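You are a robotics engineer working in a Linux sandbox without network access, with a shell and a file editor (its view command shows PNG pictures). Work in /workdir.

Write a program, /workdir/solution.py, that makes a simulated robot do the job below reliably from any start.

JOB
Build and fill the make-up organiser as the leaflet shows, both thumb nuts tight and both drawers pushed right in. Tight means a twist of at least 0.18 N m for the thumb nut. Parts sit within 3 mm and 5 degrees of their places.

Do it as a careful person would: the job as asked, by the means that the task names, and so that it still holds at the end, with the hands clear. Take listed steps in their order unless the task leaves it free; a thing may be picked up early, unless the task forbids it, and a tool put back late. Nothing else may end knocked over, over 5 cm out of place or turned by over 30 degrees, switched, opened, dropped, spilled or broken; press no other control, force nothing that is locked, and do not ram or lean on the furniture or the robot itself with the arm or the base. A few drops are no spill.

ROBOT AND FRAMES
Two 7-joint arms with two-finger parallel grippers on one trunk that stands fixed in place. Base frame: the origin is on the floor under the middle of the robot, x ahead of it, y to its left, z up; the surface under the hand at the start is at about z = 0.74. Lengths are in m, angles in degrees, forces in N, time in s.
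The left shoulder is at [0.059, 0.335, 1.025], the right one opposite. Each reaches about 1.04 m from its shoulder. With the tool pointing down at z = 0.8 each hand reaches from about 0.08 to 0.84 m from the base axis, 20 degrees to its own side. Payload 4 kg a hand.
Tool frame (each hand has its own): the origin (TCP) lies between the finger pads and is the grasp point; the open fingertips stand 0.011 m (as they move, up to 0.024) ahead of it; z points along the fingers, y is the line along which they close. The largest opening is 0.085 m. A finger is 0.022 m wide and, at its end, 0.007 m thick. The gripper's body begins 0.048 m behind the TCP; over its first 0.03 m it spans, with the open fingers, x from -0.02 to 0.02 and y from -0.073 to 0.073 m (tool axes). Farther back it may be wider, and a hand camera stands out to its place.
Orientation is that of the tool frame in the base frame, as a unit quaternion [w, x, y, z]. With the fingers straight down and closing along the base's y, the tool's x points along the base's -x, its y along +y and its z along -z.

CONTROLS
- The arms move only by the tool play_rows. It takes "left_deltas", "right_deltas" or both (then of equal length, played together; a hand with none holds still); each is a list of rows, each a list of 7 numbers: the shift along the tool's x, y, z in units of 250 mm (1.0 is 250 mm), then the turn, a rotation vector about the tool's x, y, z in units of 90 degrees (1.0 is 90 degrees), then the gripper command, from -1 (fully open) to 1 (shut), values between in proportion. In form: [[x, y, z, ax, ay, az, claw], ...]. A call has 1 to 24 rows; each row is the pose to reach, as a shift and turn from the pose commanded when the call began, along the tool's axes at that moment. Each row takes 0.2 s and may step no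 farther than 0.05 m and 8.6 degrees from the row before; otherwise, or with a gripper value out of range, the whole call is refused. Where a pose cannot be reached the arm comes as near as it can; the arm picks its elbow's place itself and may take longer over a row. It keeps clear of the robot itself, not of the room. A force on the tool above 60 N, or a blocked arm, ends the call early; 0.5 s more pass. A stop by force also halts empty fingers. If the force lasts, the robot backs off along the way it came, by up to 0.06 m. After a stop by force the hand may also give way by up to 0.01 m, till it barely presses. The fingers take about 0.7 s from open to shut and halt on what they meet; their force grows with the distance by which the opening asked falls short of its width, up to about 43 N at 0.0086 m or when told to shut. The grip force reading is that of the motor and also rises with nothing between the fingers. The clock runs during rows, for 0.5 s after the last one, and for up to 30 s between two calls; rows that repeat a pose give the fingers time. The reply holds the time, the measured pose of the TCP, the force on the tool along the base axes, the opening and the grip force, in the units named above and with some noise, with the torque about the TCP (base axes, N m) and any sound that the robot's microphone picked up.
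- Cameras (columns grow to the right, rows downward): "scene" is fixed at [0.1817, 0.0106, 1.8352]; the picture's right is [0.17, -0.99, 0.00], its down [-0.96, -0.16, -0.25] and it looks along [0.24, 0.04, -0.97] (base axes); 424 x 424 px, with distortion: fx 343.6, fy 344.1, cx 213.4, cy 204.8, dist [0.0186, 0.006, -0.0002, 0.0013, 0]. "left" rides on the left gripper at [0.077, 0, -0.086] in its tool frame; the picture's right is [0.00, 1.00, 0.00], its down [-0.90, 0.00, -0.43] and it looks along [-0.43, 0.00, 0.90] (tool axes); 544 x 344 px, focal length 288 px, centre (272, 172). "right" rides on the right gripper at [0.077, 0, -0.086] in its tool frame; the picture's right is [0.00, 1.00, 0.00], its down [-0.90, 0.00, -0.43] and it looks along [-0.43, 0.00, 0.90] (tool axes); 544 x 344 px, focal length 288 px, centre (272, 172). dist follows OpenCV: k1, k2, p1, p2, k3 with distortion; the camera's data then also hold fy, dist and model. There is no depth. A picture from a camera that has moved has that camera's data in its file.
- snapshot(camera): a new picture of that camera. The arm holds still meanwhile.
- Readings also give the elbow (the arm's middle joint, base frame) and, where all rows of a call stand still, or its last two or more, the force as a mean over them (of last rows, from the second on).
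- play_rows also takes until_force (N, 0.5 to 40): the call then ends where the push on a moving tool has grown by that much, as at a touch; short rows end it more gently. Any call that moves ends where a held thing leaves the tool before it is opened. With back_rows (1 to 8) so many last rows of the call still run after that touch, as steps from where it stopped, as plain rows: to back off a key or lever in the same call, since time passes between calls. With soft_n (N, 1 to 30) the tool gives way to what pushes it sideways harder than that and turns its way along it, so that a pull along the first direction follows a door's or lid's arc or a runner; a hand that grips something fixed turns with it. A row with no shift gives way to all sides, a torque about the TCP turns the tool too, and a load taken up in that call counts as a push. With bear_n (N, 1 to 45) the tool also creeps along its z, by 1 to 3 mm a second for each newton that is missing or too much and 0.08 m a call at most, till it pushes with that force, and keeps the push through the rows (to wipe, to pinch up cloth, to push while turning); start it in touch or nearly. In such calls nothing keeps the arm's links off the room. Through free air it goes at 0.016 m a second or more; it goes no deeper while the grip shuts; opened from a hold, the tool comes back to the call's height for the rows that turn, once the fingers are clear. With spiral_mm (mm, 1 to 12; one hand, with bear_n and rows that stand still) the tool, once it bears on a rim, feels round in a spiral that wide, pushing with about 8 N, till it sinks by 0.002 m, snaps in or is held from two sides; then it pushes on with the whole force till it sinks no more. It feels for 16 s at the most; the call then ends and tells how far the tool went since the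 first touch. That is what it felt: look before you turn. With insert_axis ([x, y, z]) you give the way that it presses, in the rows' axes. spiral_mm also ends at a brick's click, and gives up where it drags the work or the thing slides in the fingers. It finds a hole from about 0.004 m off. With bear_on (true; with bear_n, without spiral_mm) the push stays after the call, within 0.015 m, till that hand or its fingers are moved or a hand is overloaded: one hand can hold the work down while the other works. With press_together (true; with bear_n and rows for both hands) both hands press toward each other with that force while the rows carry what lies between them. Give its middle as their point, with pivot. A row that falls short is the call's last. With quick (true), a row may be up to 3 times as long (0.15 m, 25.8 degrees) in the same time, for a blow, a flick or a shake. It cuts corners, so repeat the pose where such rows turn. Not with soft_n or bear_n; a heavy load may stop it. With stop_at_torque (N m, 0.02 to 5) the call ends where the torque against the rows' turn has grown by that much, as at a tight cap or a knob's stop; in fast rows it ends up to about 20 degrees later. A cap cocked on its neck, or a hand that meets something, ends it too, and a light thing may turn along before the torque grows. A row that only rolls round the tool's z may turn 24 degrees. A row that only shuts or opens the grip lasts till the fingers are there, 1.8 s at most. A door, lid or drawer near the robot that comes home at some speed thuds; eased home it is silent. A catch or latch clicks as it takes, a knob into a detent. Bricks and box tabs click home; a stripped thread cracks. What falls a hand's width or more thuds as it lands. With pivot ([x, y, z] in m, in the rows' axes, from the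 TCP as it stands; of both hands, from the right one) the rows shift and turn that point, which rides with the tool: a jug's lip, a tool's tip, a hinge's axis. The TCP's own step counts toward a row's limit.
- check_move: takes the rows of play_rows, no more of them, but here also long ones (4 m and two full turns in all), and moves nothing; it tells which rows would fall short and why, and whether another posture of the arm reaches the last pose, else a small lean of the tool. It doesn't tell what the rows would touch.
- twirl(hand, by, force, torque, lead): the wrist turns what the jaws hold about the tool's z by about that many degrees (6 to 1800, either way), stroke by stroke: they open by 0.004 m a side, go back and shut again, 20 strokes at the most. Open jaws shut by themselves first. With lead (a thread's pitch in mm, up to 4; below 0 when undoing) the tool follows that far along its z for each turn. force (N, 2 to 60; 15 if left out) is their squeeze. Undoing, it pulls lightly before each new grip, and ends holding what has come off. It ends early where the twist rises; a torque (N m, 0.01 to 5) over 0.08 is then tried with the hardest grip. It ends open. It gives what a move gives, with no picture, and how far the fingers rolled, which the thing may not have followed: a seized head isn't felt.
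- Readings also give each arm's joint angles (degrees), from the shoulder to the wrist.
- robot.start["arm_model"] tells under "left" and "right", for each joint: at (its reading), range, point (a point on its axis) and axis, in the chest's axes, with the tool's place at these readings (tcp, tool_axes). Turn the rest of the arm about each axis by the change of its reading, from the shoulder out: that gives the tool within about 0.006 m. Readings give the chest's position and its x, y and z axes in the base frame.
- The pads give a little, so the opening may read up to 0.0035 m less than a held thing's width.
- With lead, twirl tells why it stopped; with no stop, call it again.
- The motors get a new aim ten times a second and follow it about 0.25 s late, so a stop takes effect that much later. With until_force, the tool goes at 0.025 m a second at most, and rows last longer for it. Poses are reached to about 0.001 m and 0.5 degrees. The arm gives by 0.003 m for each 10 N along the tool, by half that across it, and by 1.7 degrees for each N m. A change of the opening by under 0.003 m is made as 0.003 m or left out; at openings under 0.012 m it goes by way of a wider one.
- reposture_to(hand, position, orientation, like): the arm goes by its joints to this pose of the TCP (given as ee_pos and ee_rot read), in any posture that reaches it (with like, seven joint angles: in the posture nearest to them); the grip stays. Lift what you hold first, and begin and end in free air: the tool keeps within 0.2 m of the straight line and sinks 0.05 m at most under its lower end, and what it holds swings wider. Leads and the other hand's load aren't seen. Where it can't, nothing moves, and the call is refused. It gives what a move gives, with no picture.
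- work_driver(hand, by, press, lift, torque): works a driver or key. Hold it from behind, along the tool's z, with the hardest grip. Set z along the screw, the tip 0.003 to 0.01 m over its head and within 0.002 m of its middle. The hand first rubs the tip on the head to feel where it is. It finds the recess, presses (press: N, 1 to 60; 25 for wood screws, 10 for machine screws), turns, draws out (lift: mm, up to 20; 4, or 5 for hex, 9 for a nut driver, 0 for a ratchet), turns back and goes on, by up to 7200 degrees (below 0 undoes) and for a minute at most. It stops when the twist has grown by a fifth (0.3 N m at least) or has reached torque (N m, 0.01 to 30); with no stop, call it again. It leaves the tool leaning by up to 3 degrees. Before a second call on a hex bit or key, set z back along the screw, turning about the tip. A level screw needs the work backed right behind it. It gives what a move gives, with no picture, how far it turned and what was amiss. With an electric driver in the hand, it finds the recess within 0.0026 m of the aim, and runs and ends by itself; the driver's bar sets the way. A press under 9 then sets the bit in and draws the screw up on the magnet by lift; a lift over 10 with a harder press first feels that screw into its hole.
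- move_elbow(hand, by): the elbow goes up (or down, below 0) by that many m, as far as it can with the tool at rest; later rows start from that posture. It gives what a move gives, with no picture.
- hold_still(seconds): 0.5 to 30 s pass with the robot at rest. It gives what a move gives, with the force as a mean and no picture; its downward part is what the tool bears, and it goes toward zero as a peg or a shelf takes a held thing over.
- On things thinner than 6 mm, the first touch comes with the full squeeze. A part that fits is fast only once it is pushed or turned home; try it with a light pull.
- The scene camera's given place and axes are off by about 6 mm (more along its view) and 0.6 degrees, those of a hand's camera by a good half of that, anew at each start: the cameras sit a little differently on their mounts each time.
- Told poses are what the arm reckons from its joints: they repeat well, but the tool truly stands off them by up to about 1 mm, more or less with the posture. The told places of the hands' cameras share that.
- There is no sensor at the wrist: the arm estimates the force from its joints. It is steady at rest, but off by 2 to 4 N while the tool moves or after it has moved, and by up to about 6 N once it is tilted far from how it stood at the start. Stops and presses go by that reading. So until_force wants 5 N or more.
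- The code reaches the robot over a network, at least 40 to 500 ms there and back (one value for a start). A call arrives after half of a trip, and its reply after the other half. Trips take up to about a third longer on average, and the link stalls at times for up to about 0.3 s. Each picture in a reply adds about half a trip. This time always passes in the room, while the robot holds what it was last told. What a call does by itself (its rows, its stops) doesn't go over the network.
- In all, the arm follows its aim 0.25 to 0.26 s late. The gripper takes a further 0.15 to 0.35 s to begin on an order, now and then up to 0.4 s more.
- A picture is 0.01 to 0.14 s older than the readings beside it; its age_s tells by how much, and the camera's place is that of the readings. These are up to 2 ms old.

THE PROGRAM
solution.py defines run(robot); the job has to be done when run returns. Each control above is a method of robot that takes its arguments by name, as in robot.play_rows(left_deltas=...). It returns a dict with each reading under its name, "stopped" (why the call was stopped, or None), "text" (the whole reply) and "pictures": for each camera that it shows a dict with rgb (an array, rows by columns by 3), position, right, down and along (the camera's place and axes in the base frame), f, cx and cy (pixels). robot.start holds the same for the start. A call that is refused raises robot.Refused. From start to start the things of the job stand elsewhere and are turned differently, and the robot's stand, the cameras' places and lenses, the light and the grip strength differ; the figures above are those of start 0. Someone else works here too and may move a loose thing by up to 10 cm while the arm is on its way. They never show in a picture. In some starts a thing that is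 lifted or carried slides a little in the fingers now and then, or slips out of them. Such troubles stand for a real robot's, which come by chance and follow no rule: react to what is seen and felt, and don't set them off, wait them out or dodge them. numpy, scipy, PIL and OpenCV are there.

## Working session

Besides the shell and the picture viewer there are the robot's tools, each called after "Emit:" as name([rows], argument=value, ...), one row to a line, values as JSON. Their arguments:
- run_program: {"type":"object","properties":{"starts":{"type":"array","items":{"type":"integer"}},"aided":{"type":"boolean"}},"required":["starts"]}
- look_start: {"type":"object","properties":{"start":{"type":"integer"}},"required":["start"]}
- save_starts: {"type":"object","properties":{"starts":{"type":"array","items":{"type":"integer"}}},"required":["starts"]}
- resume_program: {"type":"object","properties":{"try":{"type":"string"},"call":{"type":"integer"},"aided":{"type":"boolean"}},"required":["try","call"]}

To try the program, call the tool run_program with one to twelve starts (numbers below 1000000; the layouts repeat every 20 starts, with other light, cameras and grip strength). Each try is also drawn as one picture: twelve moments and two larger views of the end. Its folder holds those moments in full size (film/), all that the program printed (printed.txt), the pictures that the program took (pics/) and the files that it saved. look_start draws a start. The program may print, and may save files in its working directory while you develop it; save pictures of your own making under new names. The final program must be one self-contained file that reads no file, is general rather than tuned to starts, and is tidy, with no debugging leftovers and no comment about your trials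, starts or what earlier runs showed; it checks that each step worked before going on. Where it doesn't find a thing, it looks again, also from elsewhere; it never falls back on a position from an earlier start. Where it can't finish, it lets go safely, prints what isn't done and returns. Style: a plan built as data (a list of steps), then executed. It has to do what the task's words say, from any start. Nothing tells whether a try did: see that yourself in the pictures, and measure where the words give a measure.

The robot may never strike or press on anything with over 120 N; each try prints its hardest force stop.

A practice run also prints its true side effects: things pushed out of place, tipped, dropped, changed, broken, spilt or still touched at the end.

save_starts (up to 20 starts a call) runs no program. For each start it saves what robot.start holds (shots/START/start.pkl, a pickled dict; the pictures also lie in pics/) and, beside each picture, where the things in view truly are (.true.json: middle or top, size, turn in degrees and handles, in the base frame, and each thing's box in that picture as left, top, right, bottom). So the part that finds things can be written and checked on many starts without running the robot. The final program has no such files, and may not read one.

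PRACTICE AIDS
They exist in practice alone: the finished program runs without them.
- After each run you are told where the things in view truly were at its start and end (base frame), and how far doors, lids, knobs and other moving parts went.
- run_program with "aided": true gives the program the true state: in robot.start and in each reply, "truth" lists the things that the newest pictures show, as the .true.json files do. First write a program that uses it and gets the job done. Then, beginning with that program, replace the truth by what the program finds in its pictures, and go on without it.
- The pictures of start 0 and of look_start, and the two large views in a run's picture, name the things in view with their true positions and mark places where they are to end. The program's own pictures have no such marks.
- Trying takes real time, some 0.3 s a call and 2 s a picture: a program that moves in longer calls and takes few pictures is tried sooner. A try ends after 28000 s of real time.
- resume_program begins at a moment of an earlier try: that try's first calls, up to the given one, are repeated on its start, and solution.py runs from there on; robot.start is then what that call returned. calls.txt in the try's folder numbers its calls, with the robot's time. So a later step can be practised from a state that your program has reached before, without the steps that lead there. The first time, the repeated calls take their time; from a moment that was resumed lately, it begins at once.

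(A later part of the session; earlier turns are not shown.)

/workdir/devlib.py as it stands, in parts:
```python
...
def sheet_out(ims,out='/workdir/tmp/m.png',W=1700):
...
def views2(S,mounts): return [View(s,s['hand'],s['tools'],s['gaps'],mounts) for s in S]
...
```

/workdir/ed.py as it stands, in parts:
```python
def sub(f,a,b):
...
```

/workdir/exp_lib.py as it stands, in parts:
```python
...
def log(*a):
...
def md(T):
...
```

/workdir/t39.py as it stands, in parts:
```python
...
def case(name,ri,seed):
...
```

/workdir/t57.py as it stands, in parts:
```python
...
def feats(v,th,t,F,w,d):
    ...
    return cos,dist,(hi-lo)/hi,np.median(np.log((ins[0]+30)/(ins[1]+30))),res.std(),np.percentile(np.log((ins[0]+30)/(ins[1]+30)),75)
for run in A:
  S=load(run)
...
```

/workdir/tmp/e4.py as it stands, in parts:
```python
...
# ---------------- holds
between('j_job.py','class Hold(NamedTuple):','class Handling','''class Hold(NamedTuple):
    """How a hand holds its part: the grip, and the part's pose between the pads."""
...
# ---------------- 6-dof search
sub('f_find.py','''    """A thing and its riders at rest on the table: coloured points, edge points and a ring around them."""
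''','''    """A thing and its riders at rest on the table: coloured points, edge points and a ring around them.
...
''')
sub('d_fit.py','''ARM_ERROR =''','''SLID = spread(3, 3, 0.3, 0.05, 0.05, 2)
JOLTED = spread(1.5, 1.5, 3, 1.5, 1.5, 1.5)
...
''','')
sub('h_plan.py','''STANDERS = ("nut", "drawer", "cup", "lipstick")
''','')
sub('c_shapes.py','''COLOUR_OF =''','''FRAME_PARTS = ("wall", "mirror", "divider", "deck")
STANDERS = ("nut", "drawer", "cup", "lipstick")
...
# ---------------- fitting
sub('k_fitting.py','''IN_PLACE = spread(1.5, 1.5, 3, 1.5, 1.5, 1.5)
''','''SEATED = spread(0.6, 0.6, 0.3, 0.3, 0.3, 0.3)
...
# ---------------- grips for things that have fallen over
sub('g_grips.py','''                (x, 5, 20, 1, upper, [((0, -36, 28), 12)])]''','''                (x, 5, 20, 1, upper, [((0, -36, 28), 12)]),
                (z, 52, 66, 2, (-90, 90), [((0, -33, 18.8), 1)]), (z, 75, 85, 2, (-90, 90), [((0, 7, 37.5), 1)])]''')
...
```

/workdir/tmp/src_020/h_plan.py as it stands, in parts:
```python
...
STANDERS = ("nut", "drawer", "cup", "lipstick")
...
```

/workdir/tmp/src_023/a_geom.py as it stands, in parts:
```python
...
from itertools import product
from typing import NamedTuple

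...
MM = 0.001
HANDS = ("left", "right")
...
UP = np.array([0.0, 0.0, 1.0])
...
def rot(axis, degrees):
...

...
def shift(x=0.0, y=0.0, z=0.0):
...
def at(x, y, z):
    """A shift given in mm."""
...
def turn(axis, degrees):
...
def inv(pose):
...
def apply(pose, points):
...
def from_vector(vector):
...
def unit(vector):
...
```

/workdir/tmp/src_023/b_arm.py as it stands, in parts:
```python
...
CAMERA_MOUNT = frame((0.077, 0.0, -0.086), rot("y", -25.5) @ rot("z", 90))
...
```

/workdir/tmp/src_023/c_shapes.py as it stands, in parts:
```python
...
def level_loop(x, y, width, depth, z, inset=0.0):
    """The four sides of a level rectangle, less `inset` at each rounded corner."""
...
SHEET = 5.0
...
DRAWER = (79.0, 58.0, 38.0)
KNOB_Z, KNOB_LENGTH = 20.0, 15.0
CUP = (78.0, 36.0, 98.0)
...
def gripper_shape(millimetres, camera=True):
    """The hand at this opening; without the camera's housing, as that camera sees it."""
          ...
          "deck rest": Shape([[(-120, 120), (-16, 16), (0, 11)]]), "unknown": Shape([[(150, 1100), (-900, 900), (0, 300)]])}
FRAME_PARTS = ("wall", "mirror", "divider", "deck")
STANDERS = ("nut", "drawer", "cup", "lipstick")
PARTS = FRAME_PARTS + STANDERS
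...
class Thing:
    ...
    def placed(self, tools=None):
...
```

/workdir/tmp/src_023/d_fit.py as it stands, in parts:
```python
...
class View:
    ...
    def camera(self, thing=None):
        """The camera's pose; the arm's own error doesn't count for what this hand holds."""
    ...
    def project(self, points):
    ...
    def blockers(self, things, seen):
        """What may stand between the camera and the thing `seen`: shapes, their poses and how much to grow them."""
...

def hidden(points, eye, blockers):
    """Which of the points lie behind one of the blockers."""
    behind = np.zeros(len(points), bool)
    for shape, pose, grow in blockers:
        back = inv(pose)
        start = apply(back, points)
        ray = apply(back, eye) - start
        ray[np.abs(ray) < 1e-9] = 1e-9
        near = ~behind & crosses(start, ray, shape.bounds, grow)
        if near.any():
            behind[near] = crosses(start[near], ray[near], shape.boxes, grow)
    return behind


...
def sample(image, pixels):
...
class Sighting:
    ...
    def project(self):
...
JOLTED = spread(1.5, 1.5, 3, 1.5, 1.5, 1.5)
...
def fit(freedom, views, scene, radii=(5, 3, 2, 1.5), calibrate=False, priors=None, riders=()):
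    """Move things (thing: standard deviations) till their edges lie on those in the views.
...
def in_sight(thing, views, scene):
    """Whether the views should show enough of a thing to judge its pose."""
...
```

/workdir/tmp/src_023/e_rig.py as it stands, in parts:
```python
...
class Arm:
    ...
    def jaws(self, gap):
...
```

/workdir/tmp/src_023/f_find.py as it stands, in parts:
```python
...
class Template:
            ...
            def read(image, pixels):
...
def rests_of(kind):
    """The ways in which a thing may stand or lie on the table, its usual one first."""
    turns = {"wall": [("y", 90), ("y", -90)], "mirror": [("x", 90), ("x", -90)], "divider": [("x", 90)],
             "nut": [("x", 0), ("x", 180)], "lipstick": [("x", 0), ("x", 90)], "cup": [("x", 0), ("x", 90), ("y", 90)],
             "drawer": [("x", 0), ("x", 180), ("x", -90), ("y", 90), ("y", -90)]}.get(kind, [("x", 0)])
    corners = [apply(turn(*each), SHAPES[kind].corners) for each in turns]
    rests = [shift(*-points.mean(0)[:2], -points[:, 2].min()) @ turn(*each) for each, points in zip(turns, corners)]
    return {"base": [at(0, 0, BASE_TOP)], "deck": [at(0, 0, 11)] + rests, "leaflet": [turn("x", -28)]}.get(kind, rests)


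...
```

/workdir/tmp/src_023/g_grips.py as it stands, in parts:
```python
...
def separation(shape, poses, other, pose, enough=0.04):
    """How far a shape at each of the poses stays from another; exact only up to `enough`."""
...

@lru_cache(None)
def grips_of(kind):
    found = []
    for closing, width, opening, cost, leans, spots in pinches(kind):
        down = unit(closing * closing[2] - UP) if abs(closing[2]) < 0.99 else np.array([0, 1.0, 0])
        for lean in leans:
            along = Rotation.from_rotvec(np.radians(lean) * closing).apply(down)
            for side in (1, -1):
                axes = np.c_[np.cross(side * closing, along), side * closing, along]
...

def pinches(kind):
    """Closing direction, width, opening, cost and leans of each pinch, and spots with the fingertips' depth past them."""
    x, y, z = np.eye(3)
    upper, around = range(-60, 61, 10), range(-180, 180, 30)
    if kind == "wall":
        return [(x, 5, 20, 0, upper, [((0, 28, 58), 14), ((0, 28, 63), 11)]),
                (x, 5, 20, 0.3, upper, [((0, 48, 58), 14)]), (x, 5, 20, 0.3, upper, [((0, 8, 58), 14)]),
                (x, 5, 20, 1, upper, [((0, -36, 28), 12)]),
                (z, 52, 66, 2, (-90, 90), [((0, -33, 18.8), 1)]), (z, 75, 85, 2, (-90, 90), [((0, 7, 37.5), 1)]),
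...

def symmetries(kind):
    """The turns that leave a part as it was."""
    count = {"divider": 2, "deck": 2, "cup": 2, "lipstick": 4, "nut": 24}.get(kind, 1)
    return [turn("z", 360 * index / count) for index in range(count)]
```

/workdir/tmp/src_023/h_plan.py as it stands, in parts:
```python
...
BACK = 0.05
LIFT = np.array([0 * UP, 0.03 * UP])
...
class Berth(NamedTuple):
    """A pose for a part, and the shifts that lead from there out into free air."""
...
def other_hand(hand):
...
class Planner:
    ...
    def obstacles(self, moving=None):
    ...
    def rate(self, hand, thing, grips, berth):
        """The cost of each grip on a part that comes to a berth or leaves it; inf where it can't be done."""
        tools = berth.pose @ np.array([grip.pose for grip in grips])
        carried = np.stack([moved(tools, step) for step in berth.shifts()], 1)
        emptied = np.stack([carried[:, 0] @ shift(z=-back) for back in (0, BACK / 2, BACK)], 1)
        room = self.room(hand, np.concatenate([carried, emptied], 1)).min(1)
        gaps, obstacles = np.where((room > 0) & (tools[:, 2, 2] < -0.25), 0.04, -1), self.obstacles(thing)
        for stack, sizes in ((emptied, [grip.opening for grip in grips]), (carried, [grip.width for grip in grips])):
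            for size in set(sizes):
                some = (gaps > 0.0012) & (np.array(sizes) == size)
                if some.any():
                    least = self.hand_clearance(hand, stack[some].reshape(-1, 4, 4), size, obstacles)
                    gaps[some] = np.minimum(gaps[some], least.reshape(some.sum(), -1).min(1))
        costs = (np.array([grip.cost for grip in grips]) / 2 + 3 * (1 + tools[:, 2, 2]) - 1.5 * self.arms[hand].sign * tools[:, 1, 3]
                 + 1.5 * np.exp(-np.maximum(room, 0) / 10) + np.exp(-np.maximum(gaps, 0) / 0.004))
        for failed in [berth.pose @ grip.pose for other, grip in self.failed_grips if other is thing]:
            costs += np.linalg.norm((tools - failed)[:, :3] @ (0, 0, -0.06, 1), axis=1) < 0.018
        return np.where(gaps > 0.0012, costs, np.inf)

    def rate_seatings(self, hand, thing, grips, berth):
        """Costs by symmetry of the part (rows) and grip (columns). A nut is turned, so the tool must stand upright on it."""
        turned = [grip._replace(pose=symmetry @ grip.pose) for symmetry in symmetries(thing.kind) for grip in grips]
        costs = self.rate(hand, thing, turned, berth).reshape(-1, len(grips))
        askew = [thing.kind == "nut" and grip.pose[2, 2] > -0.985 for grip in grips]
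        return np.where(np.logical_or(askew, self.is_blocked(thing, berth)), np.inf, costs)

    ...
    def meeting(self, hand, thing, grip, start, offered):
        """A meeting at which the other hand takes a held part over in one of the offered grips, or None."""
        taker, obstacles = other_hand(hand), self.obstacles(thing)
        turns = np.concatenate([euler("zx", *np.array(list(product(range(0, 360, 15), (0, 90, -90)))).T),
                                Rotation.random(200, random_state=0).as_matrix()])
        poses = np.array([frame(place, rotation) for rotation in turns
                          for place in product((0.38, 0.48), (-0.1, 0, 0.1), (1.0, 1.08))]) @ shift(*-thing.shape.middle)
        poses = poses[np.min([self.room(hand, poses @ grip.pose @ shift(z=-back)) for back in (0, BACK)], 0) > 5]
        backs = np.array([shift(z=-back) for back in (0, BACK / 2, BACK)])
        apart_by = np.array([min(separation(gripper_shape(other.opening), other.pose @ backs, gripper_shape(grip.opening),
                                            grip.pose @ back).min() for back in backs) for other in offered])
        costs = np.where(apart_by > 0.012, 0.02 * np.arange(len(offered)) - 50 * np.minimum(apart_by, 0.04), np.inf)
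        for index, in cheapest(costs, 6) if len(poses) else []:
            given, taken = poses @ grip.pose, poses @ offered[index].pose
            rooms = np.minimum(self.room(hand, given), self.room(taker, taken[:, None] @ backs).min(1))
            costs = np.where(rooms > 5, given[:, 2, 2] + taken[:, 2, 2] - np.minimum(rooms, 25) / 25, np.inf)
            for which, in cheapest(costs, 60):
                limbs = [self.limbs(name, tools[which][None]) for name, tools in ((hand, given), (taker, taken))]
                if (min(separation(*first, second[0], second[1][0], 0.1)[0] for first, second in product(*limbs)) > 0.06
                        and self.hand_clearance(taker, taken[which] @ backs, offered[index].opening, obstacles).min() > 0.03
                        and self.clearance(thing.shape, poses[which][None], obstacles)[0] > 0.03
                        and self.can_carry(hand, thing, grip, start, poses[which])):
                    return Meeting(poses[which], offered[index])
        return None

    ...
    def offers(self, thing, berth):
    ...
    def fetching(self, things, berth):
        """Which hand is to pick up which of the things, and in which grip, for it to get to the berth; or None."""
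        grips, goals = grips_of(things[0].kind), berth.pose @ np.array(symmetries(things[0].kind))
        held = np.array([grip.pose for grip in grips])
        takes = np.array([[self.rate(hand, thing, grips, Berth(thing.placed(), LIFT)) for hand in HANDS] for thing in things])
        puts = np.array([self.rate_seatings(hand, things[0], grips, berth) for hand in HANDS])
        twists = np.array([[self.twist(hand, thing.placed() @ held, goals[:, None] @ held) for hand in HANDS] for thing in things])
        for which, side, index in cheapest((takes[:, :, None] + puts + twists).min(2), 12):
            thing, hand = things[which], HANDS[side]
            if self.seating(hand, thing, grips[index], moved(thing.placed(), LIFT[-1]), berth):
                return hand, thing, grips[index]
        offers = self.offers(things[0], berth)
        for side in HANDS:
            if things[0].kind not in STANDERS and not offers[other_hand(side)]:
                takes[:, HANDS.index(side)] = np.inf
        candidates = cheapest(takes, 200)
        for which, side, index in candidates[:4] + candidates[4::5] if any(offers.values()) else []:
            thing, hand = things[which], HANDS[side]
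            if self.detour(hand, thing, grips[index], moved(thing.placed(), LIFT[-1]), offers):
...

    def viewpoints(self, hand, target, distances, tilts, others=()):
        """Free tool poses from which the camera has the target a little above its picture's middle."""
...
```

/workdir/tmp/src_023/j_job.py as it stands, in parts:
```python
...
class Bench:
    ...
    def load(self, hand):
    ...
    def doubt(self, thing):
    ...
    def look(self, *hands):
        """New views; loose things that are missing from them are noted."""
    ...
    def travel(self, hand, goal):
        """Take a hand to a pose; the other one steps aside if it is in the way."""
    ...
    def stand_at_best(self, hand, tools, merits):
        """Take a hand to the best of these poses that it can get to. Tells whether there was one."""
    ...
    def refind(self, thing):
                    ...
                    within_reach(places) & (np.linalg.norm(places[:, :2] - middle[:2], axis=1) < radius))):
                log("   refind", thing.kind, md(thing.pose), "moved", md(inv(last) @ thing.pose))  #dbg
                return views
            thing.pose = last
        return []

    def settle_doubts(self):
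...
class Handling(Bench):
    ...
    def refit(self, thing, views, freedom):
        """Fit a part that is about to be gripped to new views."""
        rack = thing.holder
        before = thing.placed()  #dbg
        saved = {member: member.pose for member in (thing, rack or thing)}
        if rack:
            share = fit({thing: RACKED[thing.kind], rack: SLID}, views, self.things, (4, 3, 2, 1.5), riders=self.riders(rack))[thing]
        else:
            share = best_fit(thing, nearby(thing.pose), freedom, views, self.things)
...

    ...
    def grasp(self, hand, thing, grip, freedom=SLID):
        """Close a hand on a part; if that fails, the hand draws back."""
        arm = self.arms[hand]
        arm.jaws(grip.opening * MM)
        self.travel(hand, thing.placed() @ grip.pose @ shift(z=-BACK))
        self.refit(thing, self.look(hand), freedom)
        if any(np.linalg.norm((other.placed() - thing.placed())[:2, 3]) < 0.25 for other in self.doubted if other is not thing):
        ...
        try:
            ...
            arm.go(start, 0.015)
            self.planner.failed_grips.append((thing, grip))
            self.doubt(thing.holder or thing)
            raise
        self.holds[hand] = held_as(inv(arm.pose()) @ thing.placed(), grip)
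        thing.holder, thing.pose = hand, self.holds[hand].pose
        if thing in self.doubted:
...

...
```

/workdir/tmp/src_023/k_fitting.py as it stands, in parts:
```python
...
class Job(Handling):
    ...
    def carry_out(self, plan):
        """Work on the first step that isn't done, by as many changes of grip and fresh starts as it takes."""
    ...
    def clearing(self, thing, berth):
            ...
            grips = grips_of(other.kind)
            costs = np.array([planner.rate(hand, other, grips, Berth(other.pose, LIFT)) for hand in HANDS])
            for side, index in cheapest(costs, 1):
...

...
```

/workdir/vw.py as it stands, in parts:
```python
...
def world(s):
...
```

```bash
cd /workdir && cat src/a_geom.py | sed -n 1,94p | grep -n "^def \|^[A-Z_]* =\|^import\|^from" && python - <<'E'
from ed import sub
sub('g_grips.py','''@lru_cache(None)
def grips_of(kind):
    found = []
    for closing, width, opening, cost, leans, spots in pinches(kind):
        down = unit(closing * closing[2] - UP) if abs(closing[2]) < 0.99 else np.array([0, 1.0, 0])
        for lean in leans:
            along = Rotation.from_rotvec(np.radians(lean) * closing).apply(down)
''','''class Pinch(NamedTuple):
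    """A family of grips: the fingers lean from `ahead` about the closing direction, and their tips pass a spot by a depth."""
    closing: np.ndarray
    width: int
    opening: int
    cost: float
    leans: Sequence
    spots: list
    ahead: np.ndarray = -UP


@lru_cache(None)
def grips_of(kind):
    found = []
    for closing, width, opening, cost, leans, spots, ahead in pinches(kind):
        for lean in leans:
            along = Rotation.from_rotvec(np.radians(lean) * closing).apply(unit(ahead - ahead @ closing * closing))
''')
s=open('src/g_grips.py').read()
i=s.index('def pinches(kind):'); j=s.index('def symmetries')
s=s[:i]+'''def edge_pinches(closing, normal, width, spots):
    """Pinches across a sheet that lies flat, or with one of the two edges raised."""
    return [Pinch(closing * np.cos(roll) + normal * np.sin(roll), round(width * np.cos(roll) + SHEET * abs(np.sin(roll))),
                  min(width + 15, 85), 3 + 5 * abs(roll), (0, 180), [(spot, 1 + width / 2 * abs(np.sin(roll)))], -normal)
            for roll in np.radians(range(-30, 31, 3)) for spot in spots]


def pinches(kind):
    """The pinches that suit a part; the dear ones are for a part that has tumbled."""
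    x, y, z = np.eye(3)
    upper, around = range(-60, 61, 10), range(-180, 180, 30)
    if kind == "wall":
        return [Pinch(x, 5, 20, 0, upper, [((0, 28, 58), 14), ((0, 28, 63), 11)]),
                *(Pinch(x, 5, 20, 0.3, upper, [((0, along, 58), 14)]) for along in (48, 8)),
                Pinch(x, 5, 20, 1, upper, [((0, -36, 28), 12)]),
                *(Pinch(x, 5, 20, 2.5, around, [((0, *spot), 5)]) for spot in ((-48, 20), (50, 16), (0, 12))),
                *edge_pinches(z, x, 52, [(0, -33, 18.8)]), *edge_pinches(z, x, 75, [(0, 7, 37.5), (0, 53, 37.5)]),
                *edge_pinches(y, x, 64, [(0, 30, 54)])]
    if kind in ("mirror", "divider"):
        middle = [(0, 160), (-25, 152), (25, 152)] if kind == "mirror" else [(0, 58)]
        rim = list(product((-108, -22, 22, 108), (12,))) + [(-130, 58), (130, 58)] + [(-43, 123), (43, 123)] * (kind == "mirror")
        return [*(Pinch(y, 5, 20, 0, upper, [((along, 0, height), 15)]) for along, height in middle),
                *(Pinch(y, 5, 20, abs(along) / 100, upper, [((along, 0, 58), 14)]) for along in (-100, -86, -72, 72, 86, 100)),
                *(Pinch(y, 5, 20, 3, around, [((along, 0, height), 5)]) for along, height in rim),
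                *edge_pinches(z, y, 75, [(along, 0, 37.5) for along in (-20, 20, -72, 72, -105, 105)])]
    if kind == "deck":
        return [*(Pinch(y, 57, 68, 0, range(-50, 51, 10), [((end, 0, 2.5), 9), ((end, 0, 2.5), 5)]) for end in (-160, 160)),
                *edge_pinches(y, z, 57, [(along, 0, 2.5) for along in (0, -100, 100, -155, 155)])]
    if kind == "nut":
        return [*(Pinch(rot("z", yaw) @ x, 26, 42, 0, (0, 180), [((0, 0, 6.5), 3.5)]) for yaw in range(0, 180, 15)),
                *(Pinch(rot("z", yaw) @ x, 26, 42, 2, (-20, 20, -160, 160), [((0, 0, 8), 2.5)]) for yaw in range(0, 180, 30)),
                Pinch(z, 13, 28, 2, around, [((0, 0, 6.5), 5)], x)]
    if kind == "drawer":
        knob = [((0, out, KNOB_Z), depth) for out, depth in ((-38, 8), (-40, 8), (-42, 8), (-44, 7), (-46, 6), (-49, 5))]
        return [*(Pinch(rot("y", roll) @ x, 15, 32, abs(roll) / 60, range(-75, 76, 15), knob) for roll in range(-45, 46, 15)),
                Pinch(y, 3, 18, 1.5, upper, [((0, 27.7, 27), 10)]),
                *(Pinch(x, 3, 16, 1.5, upper, [((side, -12.5, 28), 10), ((side, -9, 28), 10), ((side, 0, 27), 10)])
                  for side in (-38.2, 38.2)),
                Pinch(x, 15, 32, 2, (150, 180, 210), knob), Pinch(x, 79, 85, 4, around, [((0, 10, 19), 0)]),
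                *(Pinch(y, 58, 72, 3, around, [((along, 0, 19), 2)]) for along in (-25, 25)),
                *(Pinch(z, 38, 52, 3, around, [((*spot, 19), 8)], y) for spot in ((-30, 8), (30, 8), (0, 20)))]
    if kind == "cup":
        return [*(Pinch(y, 36, 50, abs(along) / 60, upper, [((along, 0, 88), 10), ((along, 0, 91), 7)]) for along in (-18, 0, 18)),
                *(Pinch(x, 3, 16, 1, upper, [((side, 0, 88), 10), ((side, 0, 92), 7)]) for side in (-37.7, 37.7)),
                Pinch(x, 78, 85, 1.5, upper, [((0, 0, 88), 10), ((0, 0, 91), 7)]),
                *(Pinch(y, 36, 50, 3, around, [((along, 0, height), 8)]) for along in (-24, 24) for height in (15, 45)),
                *(Pinch(x, 78, 85, 4, around, [((0, 0, height), 2)]) for height in (15, 45, 75))]
    return [*(Pinch(closing, 18, 32, 0, upper, [((0, 0, 74), 10), ((0, 0, 75), 7)]) for closing in (x, y)),
            *(Pinch(closing, 18, 32, 1, (-90, -72, -60, 60, 72, 90), [((0, 0, height), 1.5)])
              for closing in (x, y) for height in (70, 25)),
            *(Pinch(closing, 18, 32, 2, (-150, -120, 120, 150, 180), [((0, 0, 12), 4)]) for closing in (x, y))]


'''+s[j:]
open('src/g_grips.py','w').write(s)
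sub('f_find.py','''"nut": [("x", 0), ("x", 180)], "lipstick": [("x", 0), ("x", 90)], "cup": [("x", 0), ("x", 90), ("y", 90)],
''','''"nut": [("x", 0), ("x", 180), ("x", 90)], "lipstick": [("x", 0), ("x", 90)], "cup": [("x", 0), ("x", 90), ("y", 90)],
''')
sub('h_plan.py','''(tools - failed)[:, :3] @ (0, 0, -0.06, 1)''','''(tools - failed)[:, :3] @ (0.04, 0, -0.06, 1)''')
sub('h_plan.py','''    def rate_seatings(self''','''    def rate_takings(self, hand, thing, grips):
        """The costs of picking a part up; they are higher where other things hide a small part from the hand's camera."""
        pose = thing.placed()
        cameras = pose @ np.array([grip.pose for grip in grips]) @ shift(z=-BACK) @ CAMERA_MOUNT
        blind = hidden(cameras[:, :3, 3], apply(pose, thing.shape.middle), [(*pair, 0.005) for pair in self.obstacles(thing)])
        return self.rate(hand, thing, grips, Berth(pose, LIFT)) + 1.5 * blind * (thing.kind in STANDERS)

    def rate_seatings(self''')
sub('h_plan.py','''[[self.rate(hand, thing, grips, Berth(thing.placed(), LIFT)) for hand in HANDS] for thing in things]''','''[[self.rate_takings(hand, thing, grips) for hand in HANDS] for thing in things]''')
sub('k_fitting.py','''planner.rate(hand, other, grips, Berth(other.pose, LIFT))''','''planner.rate_takings(hand, other, grips)''')
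sub('h_plan.py','''        costs = np.where(apart_by > 0.012, 0.02''','''        shut_by = np.array([separation(gripper_shape(other.width), other.pose[None], gripper_shape(grip.width), grip.pose)[0]
                            for other in offered])
        costs = np.where((apart_by > 0.008) & (shut_by > 0.0015), 0.02''')
sub('a_geom.py','from typing import NamedTuple','from typing import NamedTuple, Sequence')
E
sed -i "s/rests=rests_of(t.kind)+{.*}.get(t.kind,\[\])/rests=rests_of(t.kind)+{'cup':[shift(z=.098)@turn('x',180)]}.get(t.kind,[])/" t39.py; grep -n "rests=" t39.py
OMP_NUM_THREADS=1 python - <<'E'
from devlib import *
for k in PARTS:
    t=time.time(); print(k,len(grips_of(k)),round(time.time()-t,1))
E
```

```text
1:from collections import Counter
2:from contextlib import suppress
3:from functools import lru_cache
4:from itertools import product
5:from typing import NamedTuple
7:import cv2
8:import numpy as np
9:from scipy.spatial.transform import Rotation
11:MM = 0.001
12:HANDS = ("left", "right")
13:TABLE = 0.74
14:UP = np.array([0.0, 0.0, 1.0])
19:def rot(axis, degrees):
23:def frame(position=(0, 0, 0), rotation=None):
31:def shift(x=0.0, y=0.0, z=0.0):
35:def at(x, y, z):
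40:def turn(axis, degrees):
44:def flat(x, y, z, yaw):
48:def inv(pose):
52:def apply(pose, points):
56:def from_vector(vector):
60:def to_vector(pose):
64:def yaw_of(pose):
68:def wrap(degrees, period=360.0):
72:def apart(a, b):
78:def unit(vector):
82:def moved(poses, vectors):
89:def between(start, end, pace=0.04):
6:    rests=rests_of(t.kind)+{'cup':[shift(z=.098)@turn('x',180)]}.get(t.kind,[]); rest=rests[ri]; job.origins[t]=t.placed()
wall 414 0.9
mirror 488 2.7
divider 594 1.2
deck 504 0.5
nut 120 0.1
drawer 314 0.8
cup 292 0.3
lipstick 172 0.1
```

```bash
cd /workdir && export OMP_NUM_THREADS=1; (timeout 570 python t39.py 12 'cup 1:123' 'drawer 1:1234' 'thumb nut 1:12' 'red lipstick:1' > tmp/d1.txt 2>&1 & timeout 570 python t39.py 16 'wall 2:01' 'divider:0' 'deck:1' 'mirror panel:01' > tmp/d2.txt 2>&1; wait); cat tmp/d1.txt tmp/d2.txt; python dry.py 023_start32:260 023_start45:597
```

```text
cup 1 1 1222X1221222 44s
cup 1 2 2221222X2212 45s
cup 1 3 2222222X2232 134s
drawer 1 1 222222222222 39s
drawer 1 2 212111111122 32s
drawer 1 3 221122122122 35s
drawer 1 4 212222122232 37s
thumb nut 1 1 2222X22223X2 89s
thumb nut 1 2 X222XX2XXXX2 91s
wall 2 0 2222222222322222 36s
wall 2 1 2222222222222222 30s
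divider 0 2222222222222122 41s
deck 1 11111X2111111211 49s
mirror panel 0 222222222222X222 35s
mirror panel 1 2222222222222222 33s
Still running in the background as job /tmp/bash_jobs.1000/8c6177c9185e (pid 9420).
```

```bash
sleep 45; cat /tmp/bash_jobs.1000/8c6177c9185e/stdout | tail -3; cat /tmp/bash_jobs.1000/8c6177c9185e/stderr | tail -5; cd /workdir; cat > t58.py <<'E'
import sys; B=sys.argv[1:]; sys.argv=['x']
exec(open('t39.py').read().split("if __name__=='__main__':\n  N")[0])
for spec in B:
    name,ri,seed=spec.split(':'); job,step,t,n=case(name,int(ri),int(seed)); P=job.planner; g=grips_of(t.kind)
    berth = Berth(job.base.pose @ at(*step.seat), np.array(step.way) * MM @ job.base.pose[:3, :3].T)
    print(spec,'layout',n,md(t.pose),'in base',md(inv(job.base.pose)@t.pose)[:3],{o.kind:round(1000*separation(t.shape,t.pose[None],o.shape,o.placed())[0]) for o in job.things if o is not t and separation(t.shape,t.pose[None],o.shape,o.placed())[0]<.039})
    print('   takes',[np.isfinite(P.rate_takings(h,t,g)).sum() for h in HANDS],'offers',[len(v) for v in P.offers(t,berth).values()])
    def quitter(x): raise KeyError
    job.doubt=quitter
    try: job.carry_out([step])
    except (Trouble,KeyError): pass
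    print('   ',' '.join(OUT[:12]))
E
OMP_NUM_THREADS=1 timeout 500 python t58.py 'cup 1:1:4' 'cup 1:2:7' 'cup 1:3:7' 'thumb nut 1:1:4' 'thumb nut 1:1:10' 'thumb nut 1:2:0' 'thumb nut 1:2:4' 'thumb nut 1:2:5' 'thumb nut 1:2:7' 'thumb nut 1:2:8' deck:1:5 'mirror panel:0:12'
```

```text
mirror panel 1 2222222222222222 33s
023_start32:260 Rdi (over) Ldi Lde Lnu Lnu Ldr Lcu (down) Ldr Lcu Rcu Lli Lli Lli 20s/569s
023_start45:597 Rcu (over) Lcu Lli Rli Lli 5s/195s
cup 1:1:4 layout 14 [650.7 -96.2 770.5  65.8  98.1 115.5] in base [190.7  66.   14.9] {'base': 0, 'leaflet': 0, 'panel rack': 15, 'mirror': 2, 'divider': 33, 'wall': 4, 'lipstick': 30}
   takes [np.int64(0), np.int64(0)] offers [80, 36]
    
cup 1:2:7 layout 18 [650.8  95.5 796.   51.7  90.1 -43. ] in base [-64.7  80.8  40. ] {'base': 0, 'mirror': 8, 'wall': 8}
   takes [np.int64(0), np.int64(0)] offers [80, 52]
    Rcu
cup 1:3:7 layout 18 [675.7  53.6 838.  156.2 -89.5  -0. ] in base [-24.  107.6  82. ] {'base': 3, 'mirror': 19, 'wall': 11}
   takes [np.int64(2), np.int64(0)] offers [80, 52]
    Rcu
thumb nut 1:1:4 layout 14 [669.5  27.4 753.   68.1 166.6   0. ] in base [67.5 87.4 -2.9] {'base': 4, 'mirror': 20, 'wall': 21}
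   takes [np.int64(0), np.int64(0)] offers [24, 0]
    Rnu (down) Lnu
thumb nut 1:1:10 layout 15 [ 575.3 -335.5  753.   163.8   74.5    0. ] in base [-305.1   70.6   -3.1] {'panel rack': 1}
   takes [np.int64(0), np.int64(2)] offers [0, 24]
    Rnu
thumb nut 1:2:0 layout 17 [ 349.  -209.3  760.2   87.7  -24.6  -24.6] in base [257.1 -98.3   4.6] {'panel rack': 0}
   takes [np.int64(0), np.int64(0)] offers [24, 24]
    Rnu
thumb nut 1:2:4 layout 14 [663.2  26.  752.2  41.4 101.2 101.2] in base [68.8 81.1 -3.7] {'base': 3, 'mirror': 18, 'wall': 18}
   takes [np.int64(0), np.int64(0)] offers [24, 0]
    Rnu (down) Lnu
thumb nut 1:2:5 layout 13 [414.2 193.  752.2  39.5 102.9 102.8] in base [-91.3 -91.6  -3.5] {'base': 4, 'deck': 31, 'wall': 34}
   takes [np.int64(0), np.int64(0)] offers [24, 0]
    Lnu
thumb nut 1:2:7 layout 18 [482.4 -95.1 752.2  81.1 -46.5 -46.4] in base [133.7 -78.4  -3.7] {'base': 2, 'deck': 31, 'deck rest': 13, 'wall': 17}
   takes [np.int64(0), np.int64(0)] offers [24, 24]
    Rnu
thumb nut 1:2:8 layout 14 [482.  217.  752.2  37.3 104.6 104.6] in base [-126.1  -96.    -4. ] {'base': 8, 'deck': 32, 'wall': 18}
   takes [np.int64(0), np.int64(0)] offers [24, 0]
    Rnu (down) Lnu
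deck:1:5 layout 13 [409.5 112.6 748.7 -12.9 -13.4  90.1] in base [ -12.2 -106.    -7.3] {'base': -1, 'deck rest': 12, 'panel rack': 31, 'wall': 33}
   takes [np.int64(0), np.int64(0)] offers [80, 80]
    
mirror panel:0:12 layout 12 [ 664.6 -217.6  742.2   14.3   76.2  141.5] in base [412.   56.7 -13.7] {'panel rack': 4, 'divider': 0, 'cup': 7}
   takes [np.int64(0), np.int64(0)] offers [42, 14]
    
```

```bash
cd /workdir && python - <<'E'
from ed import sub
s=open('src/f_find.py').read()
s+='''

def mouth_votes(tub, views, scene):
    """Above 0 where views show a rim at a tub's mouth or none at its bottom; below 0 where they show the opposite."""
    (width, depth, height), votes = TUBS[tub.kind], 0
    for view, (level, sign) in product(views, ((height, 1), (0, -1))):
        rim, inside = (apply(tub.pose, MM * np.vstack([np.linspace(*side, 10) for side in level_loop(
            0, 0, width - 2 * inset, depth - 2 * inset, level, 7 - inset)])) for inset in (1.3, 5.5))
        eye = view.camera()[:3, 3]
        facing = sign * unit(eye - rim.mean(0)) @ tub.pose[:3, 2]
        shown = view.inside(view.project(rim)) & ~hidden(inside, eye, view.blockers(scene, tub))
        if facing > 0.3 and shown.mean() > 0.5:
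            tones = [np.log(sample(view.smooth, view.project(points[shown])).sum(1) + 30) for points in (rim, inside)]
            log("   mouth", sign, round(facing, 2), round(np.linalg.norm(eye - rim.mean(0)), 2), round(np.median(np.abs(tones[0] - tones[1])), 2))  #dbg
            votes += sign * facing * np.clip(np.median(np.abs(tones[0] - tones[1])) - 0.16, -0.1, 0.1)
    return votes
'''
open('src/f_find.py','w').write(s)
sub('c_shapes.py','''FRAME_PARTS = (''','''TUBS = {"drawer": DRAWER, "cup": CUP}
FRAME_PARTS = (''')
sub('j_job.py','''                log("   refind", thing.kind, md(thing.pose), "moved", md(inv(last) @ thing.pose))  #dbg
                return views
            thing.pose = last
        return []
''','''                if thing.kind in TUBS:
                    self.find_mouth(free[0], thing, views)
                log("   refind", thing.kind, md(thing.pose), "moved", md(inv(last) @ thing.pose))  #dbg
                return views
            thing.pose = last
        return []

    def find_mouth(self, hand, tub, views):
        """A tub has the same outline either way up, so look at one of its ends."""
        middle, other = apply(tub.pose, tub.shape.middle), other_hand(hand)
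        tools = self.planner.viewpoints(hand, middle, (0.25, 0.32), (20, 45, 60), [(self.arms[other].pose(), self.load(other))])
        eyes = (tools @ CAMERA_MOUNT)[:, :3, 3]
        facing = unit(eyes - middle) @ tub.pose[:3, 2]
        ends = middle + np.outer(np.sign(facing), tub.pose[:3, 2]) * tub.shape.middle[2]
        blind = hidden(ends, eyes, [(*pair, 0.005) for pair in self.planner.obstacles(tub)])
        if self.stand_at_best(hand, tools, 2 * np.abs(facing) - blind):
            views = views + self.rig.look(hand)
        fit({tub: JOLTED}, views, self.things, (3, 2, 1.5))
        if mouth_votes(tub, views, self.things) < 0:
            tub.pose = tub.pose @ shift(z=tub.shape.high[2]) @ turn("y", 180)
            fit({tub: JOLTED}, views, self.things, (3, 2, 1.5))
''')
sub('j_job.py','''        rack = thing.holder
        before = thing.placed()  #dbg
''','''        rack = thing.holder
        before = thing.placed()  #dbg
        if not in_sight(thing, views, self.things):
            log("   refit: not in sight", thing.kind)  #dbg
            return
''')
sub('j_job.py','''        arm.jaws(grip.opening * MM)
        self.travel(hand, thing.placed() @ grip.pose @ shift(z=-BACK))
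''','''        self.planner.failed_grips.append((thing, grip))
        arm.jaws(grip.opening * MM)
        self.travel(hand, thing.placed() @ grip.pose @ shift(z=-BACK))
''')
sub('j_job.py','''            self.planner.failed_grips.append((thing, grip))
            self.doubt(thing.holder or thing)
            raise
''','''            self.doubt(thing.holder or thing)
            raise
        self.planner.failed_grips.pop()
''')
sub('j_job.py','''"""Close a hand on a part; if that fails, the hand draws back."""''','''"""Close a hand on a part; if that fails, the hand draws back and the grip counts as a failed one."""''')
sub('d_fit.py','''def hidden(points, eye, blockers):
    """Which of the points lie behind one of the blockers."""''','''def hidden(points, eye, blockers):
    """Which of the points lie behind one of the blockers, as seen from one eye or from an eye for each."""''')
E
sed -n 50,94p src/a_geom.py; grep -l "refind cup\|refind drawer" runs/*/log.txt | while read f; do grep -H -E "refind (cup|drawer)" $f | sed 's/  */ /g' | cut -c1-120 | head -3; done
```

```text
def apply(pose, points):
    return np.asarray(points) @ pose[:3, :3].T + pose[:3, 3]


def from_vector(vector):
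    return frame(vector[:3], cv2.Rodrigues(np.array(vector[3:], float))[0])


def to_vector(pose):
    return np.r_[pose[:3, 3], Rotation.from_matrix(pose[:3, :3]).as_rotvec()]


def yaw_of(pose):
    return np.degrees(np.arctan2(pose[1, 0], pose[0, 0]))


def wrap(degrees, period=360.0):
    return (degrees + period / 2) % period - period / 2


def apart(a, b):
    """Distance (m) and angle (degrees) between two poses."""
    step = to_vector(inv(a) @ b)
    return np.linalg.norm(step[:3]), np.degrees(np.linalg.norm(step[3:]))


def unit(vector):
    return vector / (np.linalg.norm(vector, axis=-1, keepdims=True) + 1e-12)


def moved(poses, vectors):
    """Poses shifted along the base's axes."""
    poses = np.array(poses)
    poses[..., :3, 3] += vectors
    return poses


def between(start, end, pace=0.04):
    """Poses along the straight way to `end`, no farther apart than `pace` m and 7.5 degrees."""
    distance, angle = apart(start, end)
    count = max(1, int(np.ceil(max(distance / pace, angle / 7.5))))
    step = to_vector(inv(start) @ end)
    return np.array([start @ from_vector(step * row / count) for row in range(1, count + 1)])
runs/018_start0/log.txt:421| refind drawer 0.68 0.91 [336.15 553.79 740.5 -0. -0.01 -11.64] moved [-19.59 53.9 1.26 0.01
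runs/019_start6/log.txt:511| refind drawer 0.55 0.77 [514.16 454.32 778.01 25.2 178.23 -0. ] moved [ 0.82 -1.64 38. -1.0
runs/020_start15/log.txt:642| refind cup 0.43 0.86 [ 598.07 -453.09 779.01 -73.86 66.21 73.86] moved [ 175.14 76.11 39.0
runs/020_start15/log.txt:668| refind cup 0.43 0.86 [ 646.7 -368.43 758. 89.29 -13.21 -13.22] moved [ 50.88 84.08 18. 89.
runs/020_start2/log.txt:476| refind drawer 0.02 0.22 [309.85 182.93 779.5 -65. 71.92 65. ] moved [ -41.85 -198.53 23.6 -
runs/021_start13/log.txt:418| refind drawer [ 441.62 610.99 739.76 -0.01 -0.01 -120.54] moved [-0.88 0.3 -0.19 0.01 -0.0
runs/021_start13/log.txt:444| refind drawer [ 439.6 609.05 742.17 -0.15 -0.85 -123.89] moved [ 1.91 1.32 -27.57 0.47 -0.
runs/021_start13/log.txt:463| refind drawer [ 441.41 608.28 740. -0. -0. -124.02] moved [-1. -1.38 -2.15 -0.55 0.44 0.55
runs/021_start3/log.txt:551| refind cup [ 407.48 -454.65 741.66 0.43 -1.05 -62.77] moved [ -1.65 6.46 -28.45 0.83 -0.49 
runs/021_start9/log.txt:540| refind drawer [438.74 304.89 739.99 0. 0. 51.11] moved [ 29.02 -0.68 -130.12 9.07 -3.03 -89
runs/022_start38/log.txt:453| refind drawer [511.76 311.81 740.52 -0.02 -0. -84.4 ] moved [ 1.57 -1.05 0.58 -0.01 -0. 0.
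runs/022_start38/log.txt:529| refind drawer [ 423.87 276.04 739.21 -1.86 -5.69 -152.92] moved [ -52.25 -142.46 -145.37 -
runs/022_start38/log.txt:545| refind drawer [423.45 278.34 778.01 174.8 42.93 0. ] moved [ 0.87 0.27 38.85 0.95 -177.6 5
runs/023_start23/log.txt:600| refind cup [ 403.67 -461.66 741.42 0.31 -0.25 -67.61] moved [ 5.81 0.93 -97.26 0.39 -0.63 
runs/023_start45/log.txt:556| refind cup [ 510.01 -324.99 779. -5.23 89.89 5.23] moved [-174.34 91.02 -82.33 23.11 87.98
runs/023_start45/log.txt:597| refind cup [ 510.24 -325.73 779.08 -5.35 89.87 5.33] moved [-0.07 -0.76 0.14 -0.14 -0.01 -
runs/023_start45/log.txt:608| refind cup [ 510.49 -325.8 779.2 -5.49 89.83 5.46] moved [-0.13 -0.1 0.24 -0.17 -0.03 -0.0
```

```bash
cd /workdir && cat > t59.py <<'E'
import sys; A=sys.argv[1:]; sys.argv=['vw','023_start22']
exec(open('/workdir/vw.py').read().split('for a in sys.argv')[0])
import re
def log(*a): print(*a,end=';')
for a in A:
    run,c=a.split(':'); c=int(c); S=load(run); sh=[s for s in S if c-13<s['call']<=c]; th=world(sh[-1]); V=views2(sh,sh[-1]['mounts'])
    line=[l for l in open(f'runs/{run}/log.txt') if l.startswith(f'{c}|') and 'refind' in l][0]; kind=line.split()[2]; v=np.array(re.findall(r'\[(.*?)\]',line)[0].split(),float); P=from_vector(np.r_[v[:3]/1000,np.radians(v[3:])])
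    mv=np.array(re.findall(r'\[(.*?)\]',line)[1].split(),float); last=P@inv(from_vector(np.r_[mv[:3]/1000,np.radians(mv[3:])]))
    t=min((t for t in th if t.kind==kind and t.holder is None),key=lambda t:np.linalg.norm(t.pose-last)); t.pose=P
    fit({t:JOLTED},V,th,(3,2,1.5)); print(a,kind,'z',P[2,2].round(1),end=' '); print('->',round(mouth_votes(t,V,th),3))
    px=V[-1].project(apply(t.pose,t.shape.middle)).astype(int); ims.append(cv2.resize(V[-1].rgb.astype(np.uint8)[max(px[1]-70,0):px[1]+70,max(px[0]-70,0):px[0]+70],None,fx=2,fy=2))
sheet_out(ims,W=1450)
E
OMP_NUM_THREADS=1 python t59.py 019_start6:511 020_start15:642 020_start15:668 021_start13:444 021_start3:551 021_start9:540 022_start38:529 022_start38:545 023_start45:556 023_start45:597
```

```text
019_start6:511 drawer z -1.0 -> -0.115
020_start15:642 cup z 0.0 -> -0.007
020_start15:668 cup z 0.0 -> 0.027
021_start13:444 drawer z 1.0 -> 0.267
021_start3:551 cup z 1.0 -> 0.243
021_start9:540 drawer z 1.0 -> 0.267
022_start38:529 drawer z 1.0 -> 0.005
022_start38:545 drawer z -1.0 -> 0.083
023_start45:556 cup z -0.0 -> 0
023_start45:597 cup z 0.0 -> 0
```

View /workdir/tmp/m.png

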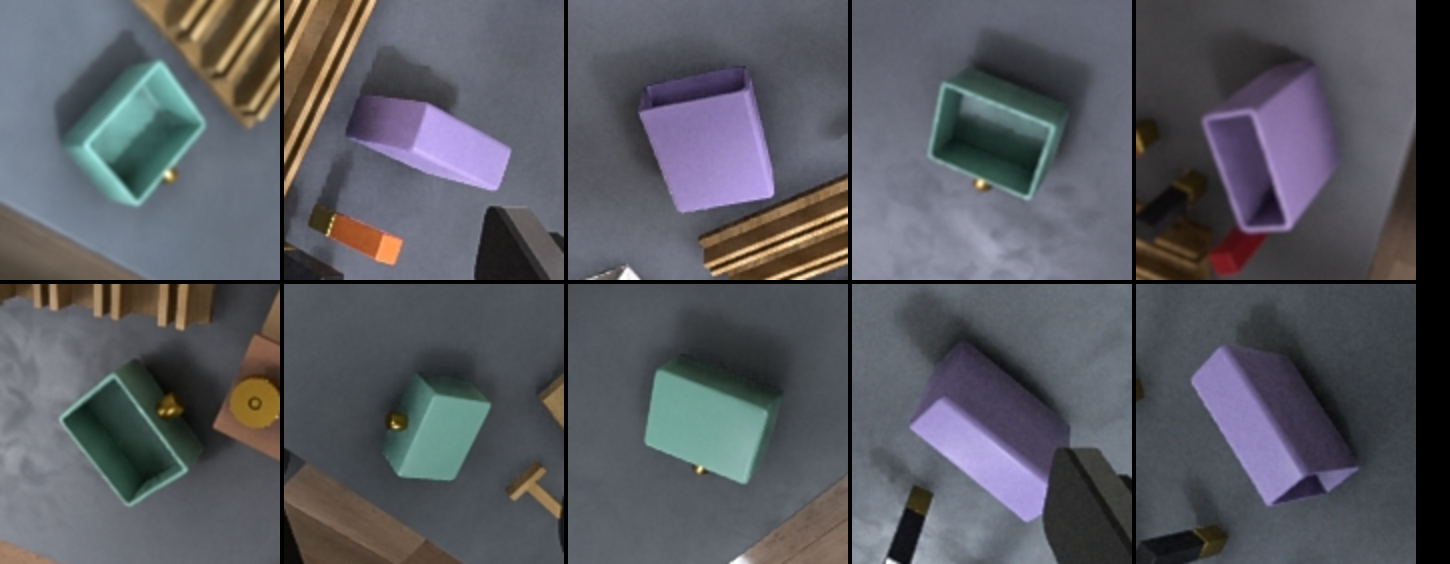

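```bash
cd /workdir && cat > t60.py <<'E'
exec(open('t59.py').read().split("    fit({t:JOLTED}")[0]+'''    fit({t:JOLTED},V,th,(3,2,1.5)); w,d,h=TUBS[kind]
    for v in V:
        for nm,F in(('top',at(0,0,h)),('bottom',turn('x',180))):
            f=feats(v,th,t,F,w,d)
            if f: print(a,kind,nm,np.round(f,2))
''') if not exec(open('t57.py').read().split("rows=[]")[1].split("for run in A")[0].replace('cos<.3','cos<.15').replace('<.9','<.6')) else 0
E
OMP_NUM_THREADS=1 python t60.py 019_start6:511 020_start15:642 020_start15:668 021_start13:444 022_start38:529 022_start38:545 023_start45:556 023_start45:597 023_start45:608 023_start45:618
```

```text
019_start6:511 drawer bottom [0.98 0.29 0.83 0.49 0.34 0.87]
019_start6:511 drawer bottom [0.84 0.38 0.67 0.11 0.21 0.41]
019_start6:511 drawer bottom [0.81 0.38 0.67 0.19 0.26 0.32]
020_start15:642 cup top [ 0.41  0.33  0.53 -0.02  0.07  0.09]
020_start15:642 cup top [0.65 0.43 0.62 0.19 0.08 0.23]
020_start15:668 cup bottom [ 0.27  0.37  0.3  -0.    0.03  0.15]
020_start15:668 cup top [0.5  0.4  0.43 0.04 0.08 0.57]
021_start13:444 drawer top [0.99 0.29 0.75 0.59 0.27 0.7 ]
021_start13:444 drawer top [0.84 0.39 0.51 0.33 0.1  0.51]
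021_start13:444 drawer top [0.85 0.38 0.76 0.46 0.39 0.65]
022_start38:529 drawer top [ 0.87  0.35  0.12 -0.18  0.02 -0.1 ]
022_start38:529 drawer top [ 0.95  0.33  0.16 -0.1   0.02 -0.04]
022_start38:529 drawer top [ 0.74  0.47  0.1  -0.21  0.02 -0.16]
022_start38:545 drawer bottom [ 0.98  0.14  0.3  -0.12  0.09 -0.07]
022_start38:545 drawer bottom [ 0.98  0.3   0.1  -0.13  0.01 -0.1 ]
022_start38:545 drawer bottom [ 0.84  0.39  0.09 -0.16  0.01 -0.07]
022_start38:545 drawer bottom [ 0.84  0.38  0.14 -0.15  0.02 -0.1 ]
023_start45:556 cup top [ 0.16  0.3   0.55 -0.03  0.09  0.04]
023_start45:556 cup top [0.19 0.39 0.47 0.01 0.06 0.14]
023_start45:597 cup bottom [0.2  0.38 0.71 0.21 0.29 0.31]
023_start45:608 cup bottom [0.2  0.37 0.71 0.21 0.29 0.32]
023_start45:608 cup bottom [ 0.31  0.37  0.52 -0.07  0.13  0.16]
023_start45:618 cup top [ 0.38  0.29  0.47 -0.    0.07  0.1 ]
```

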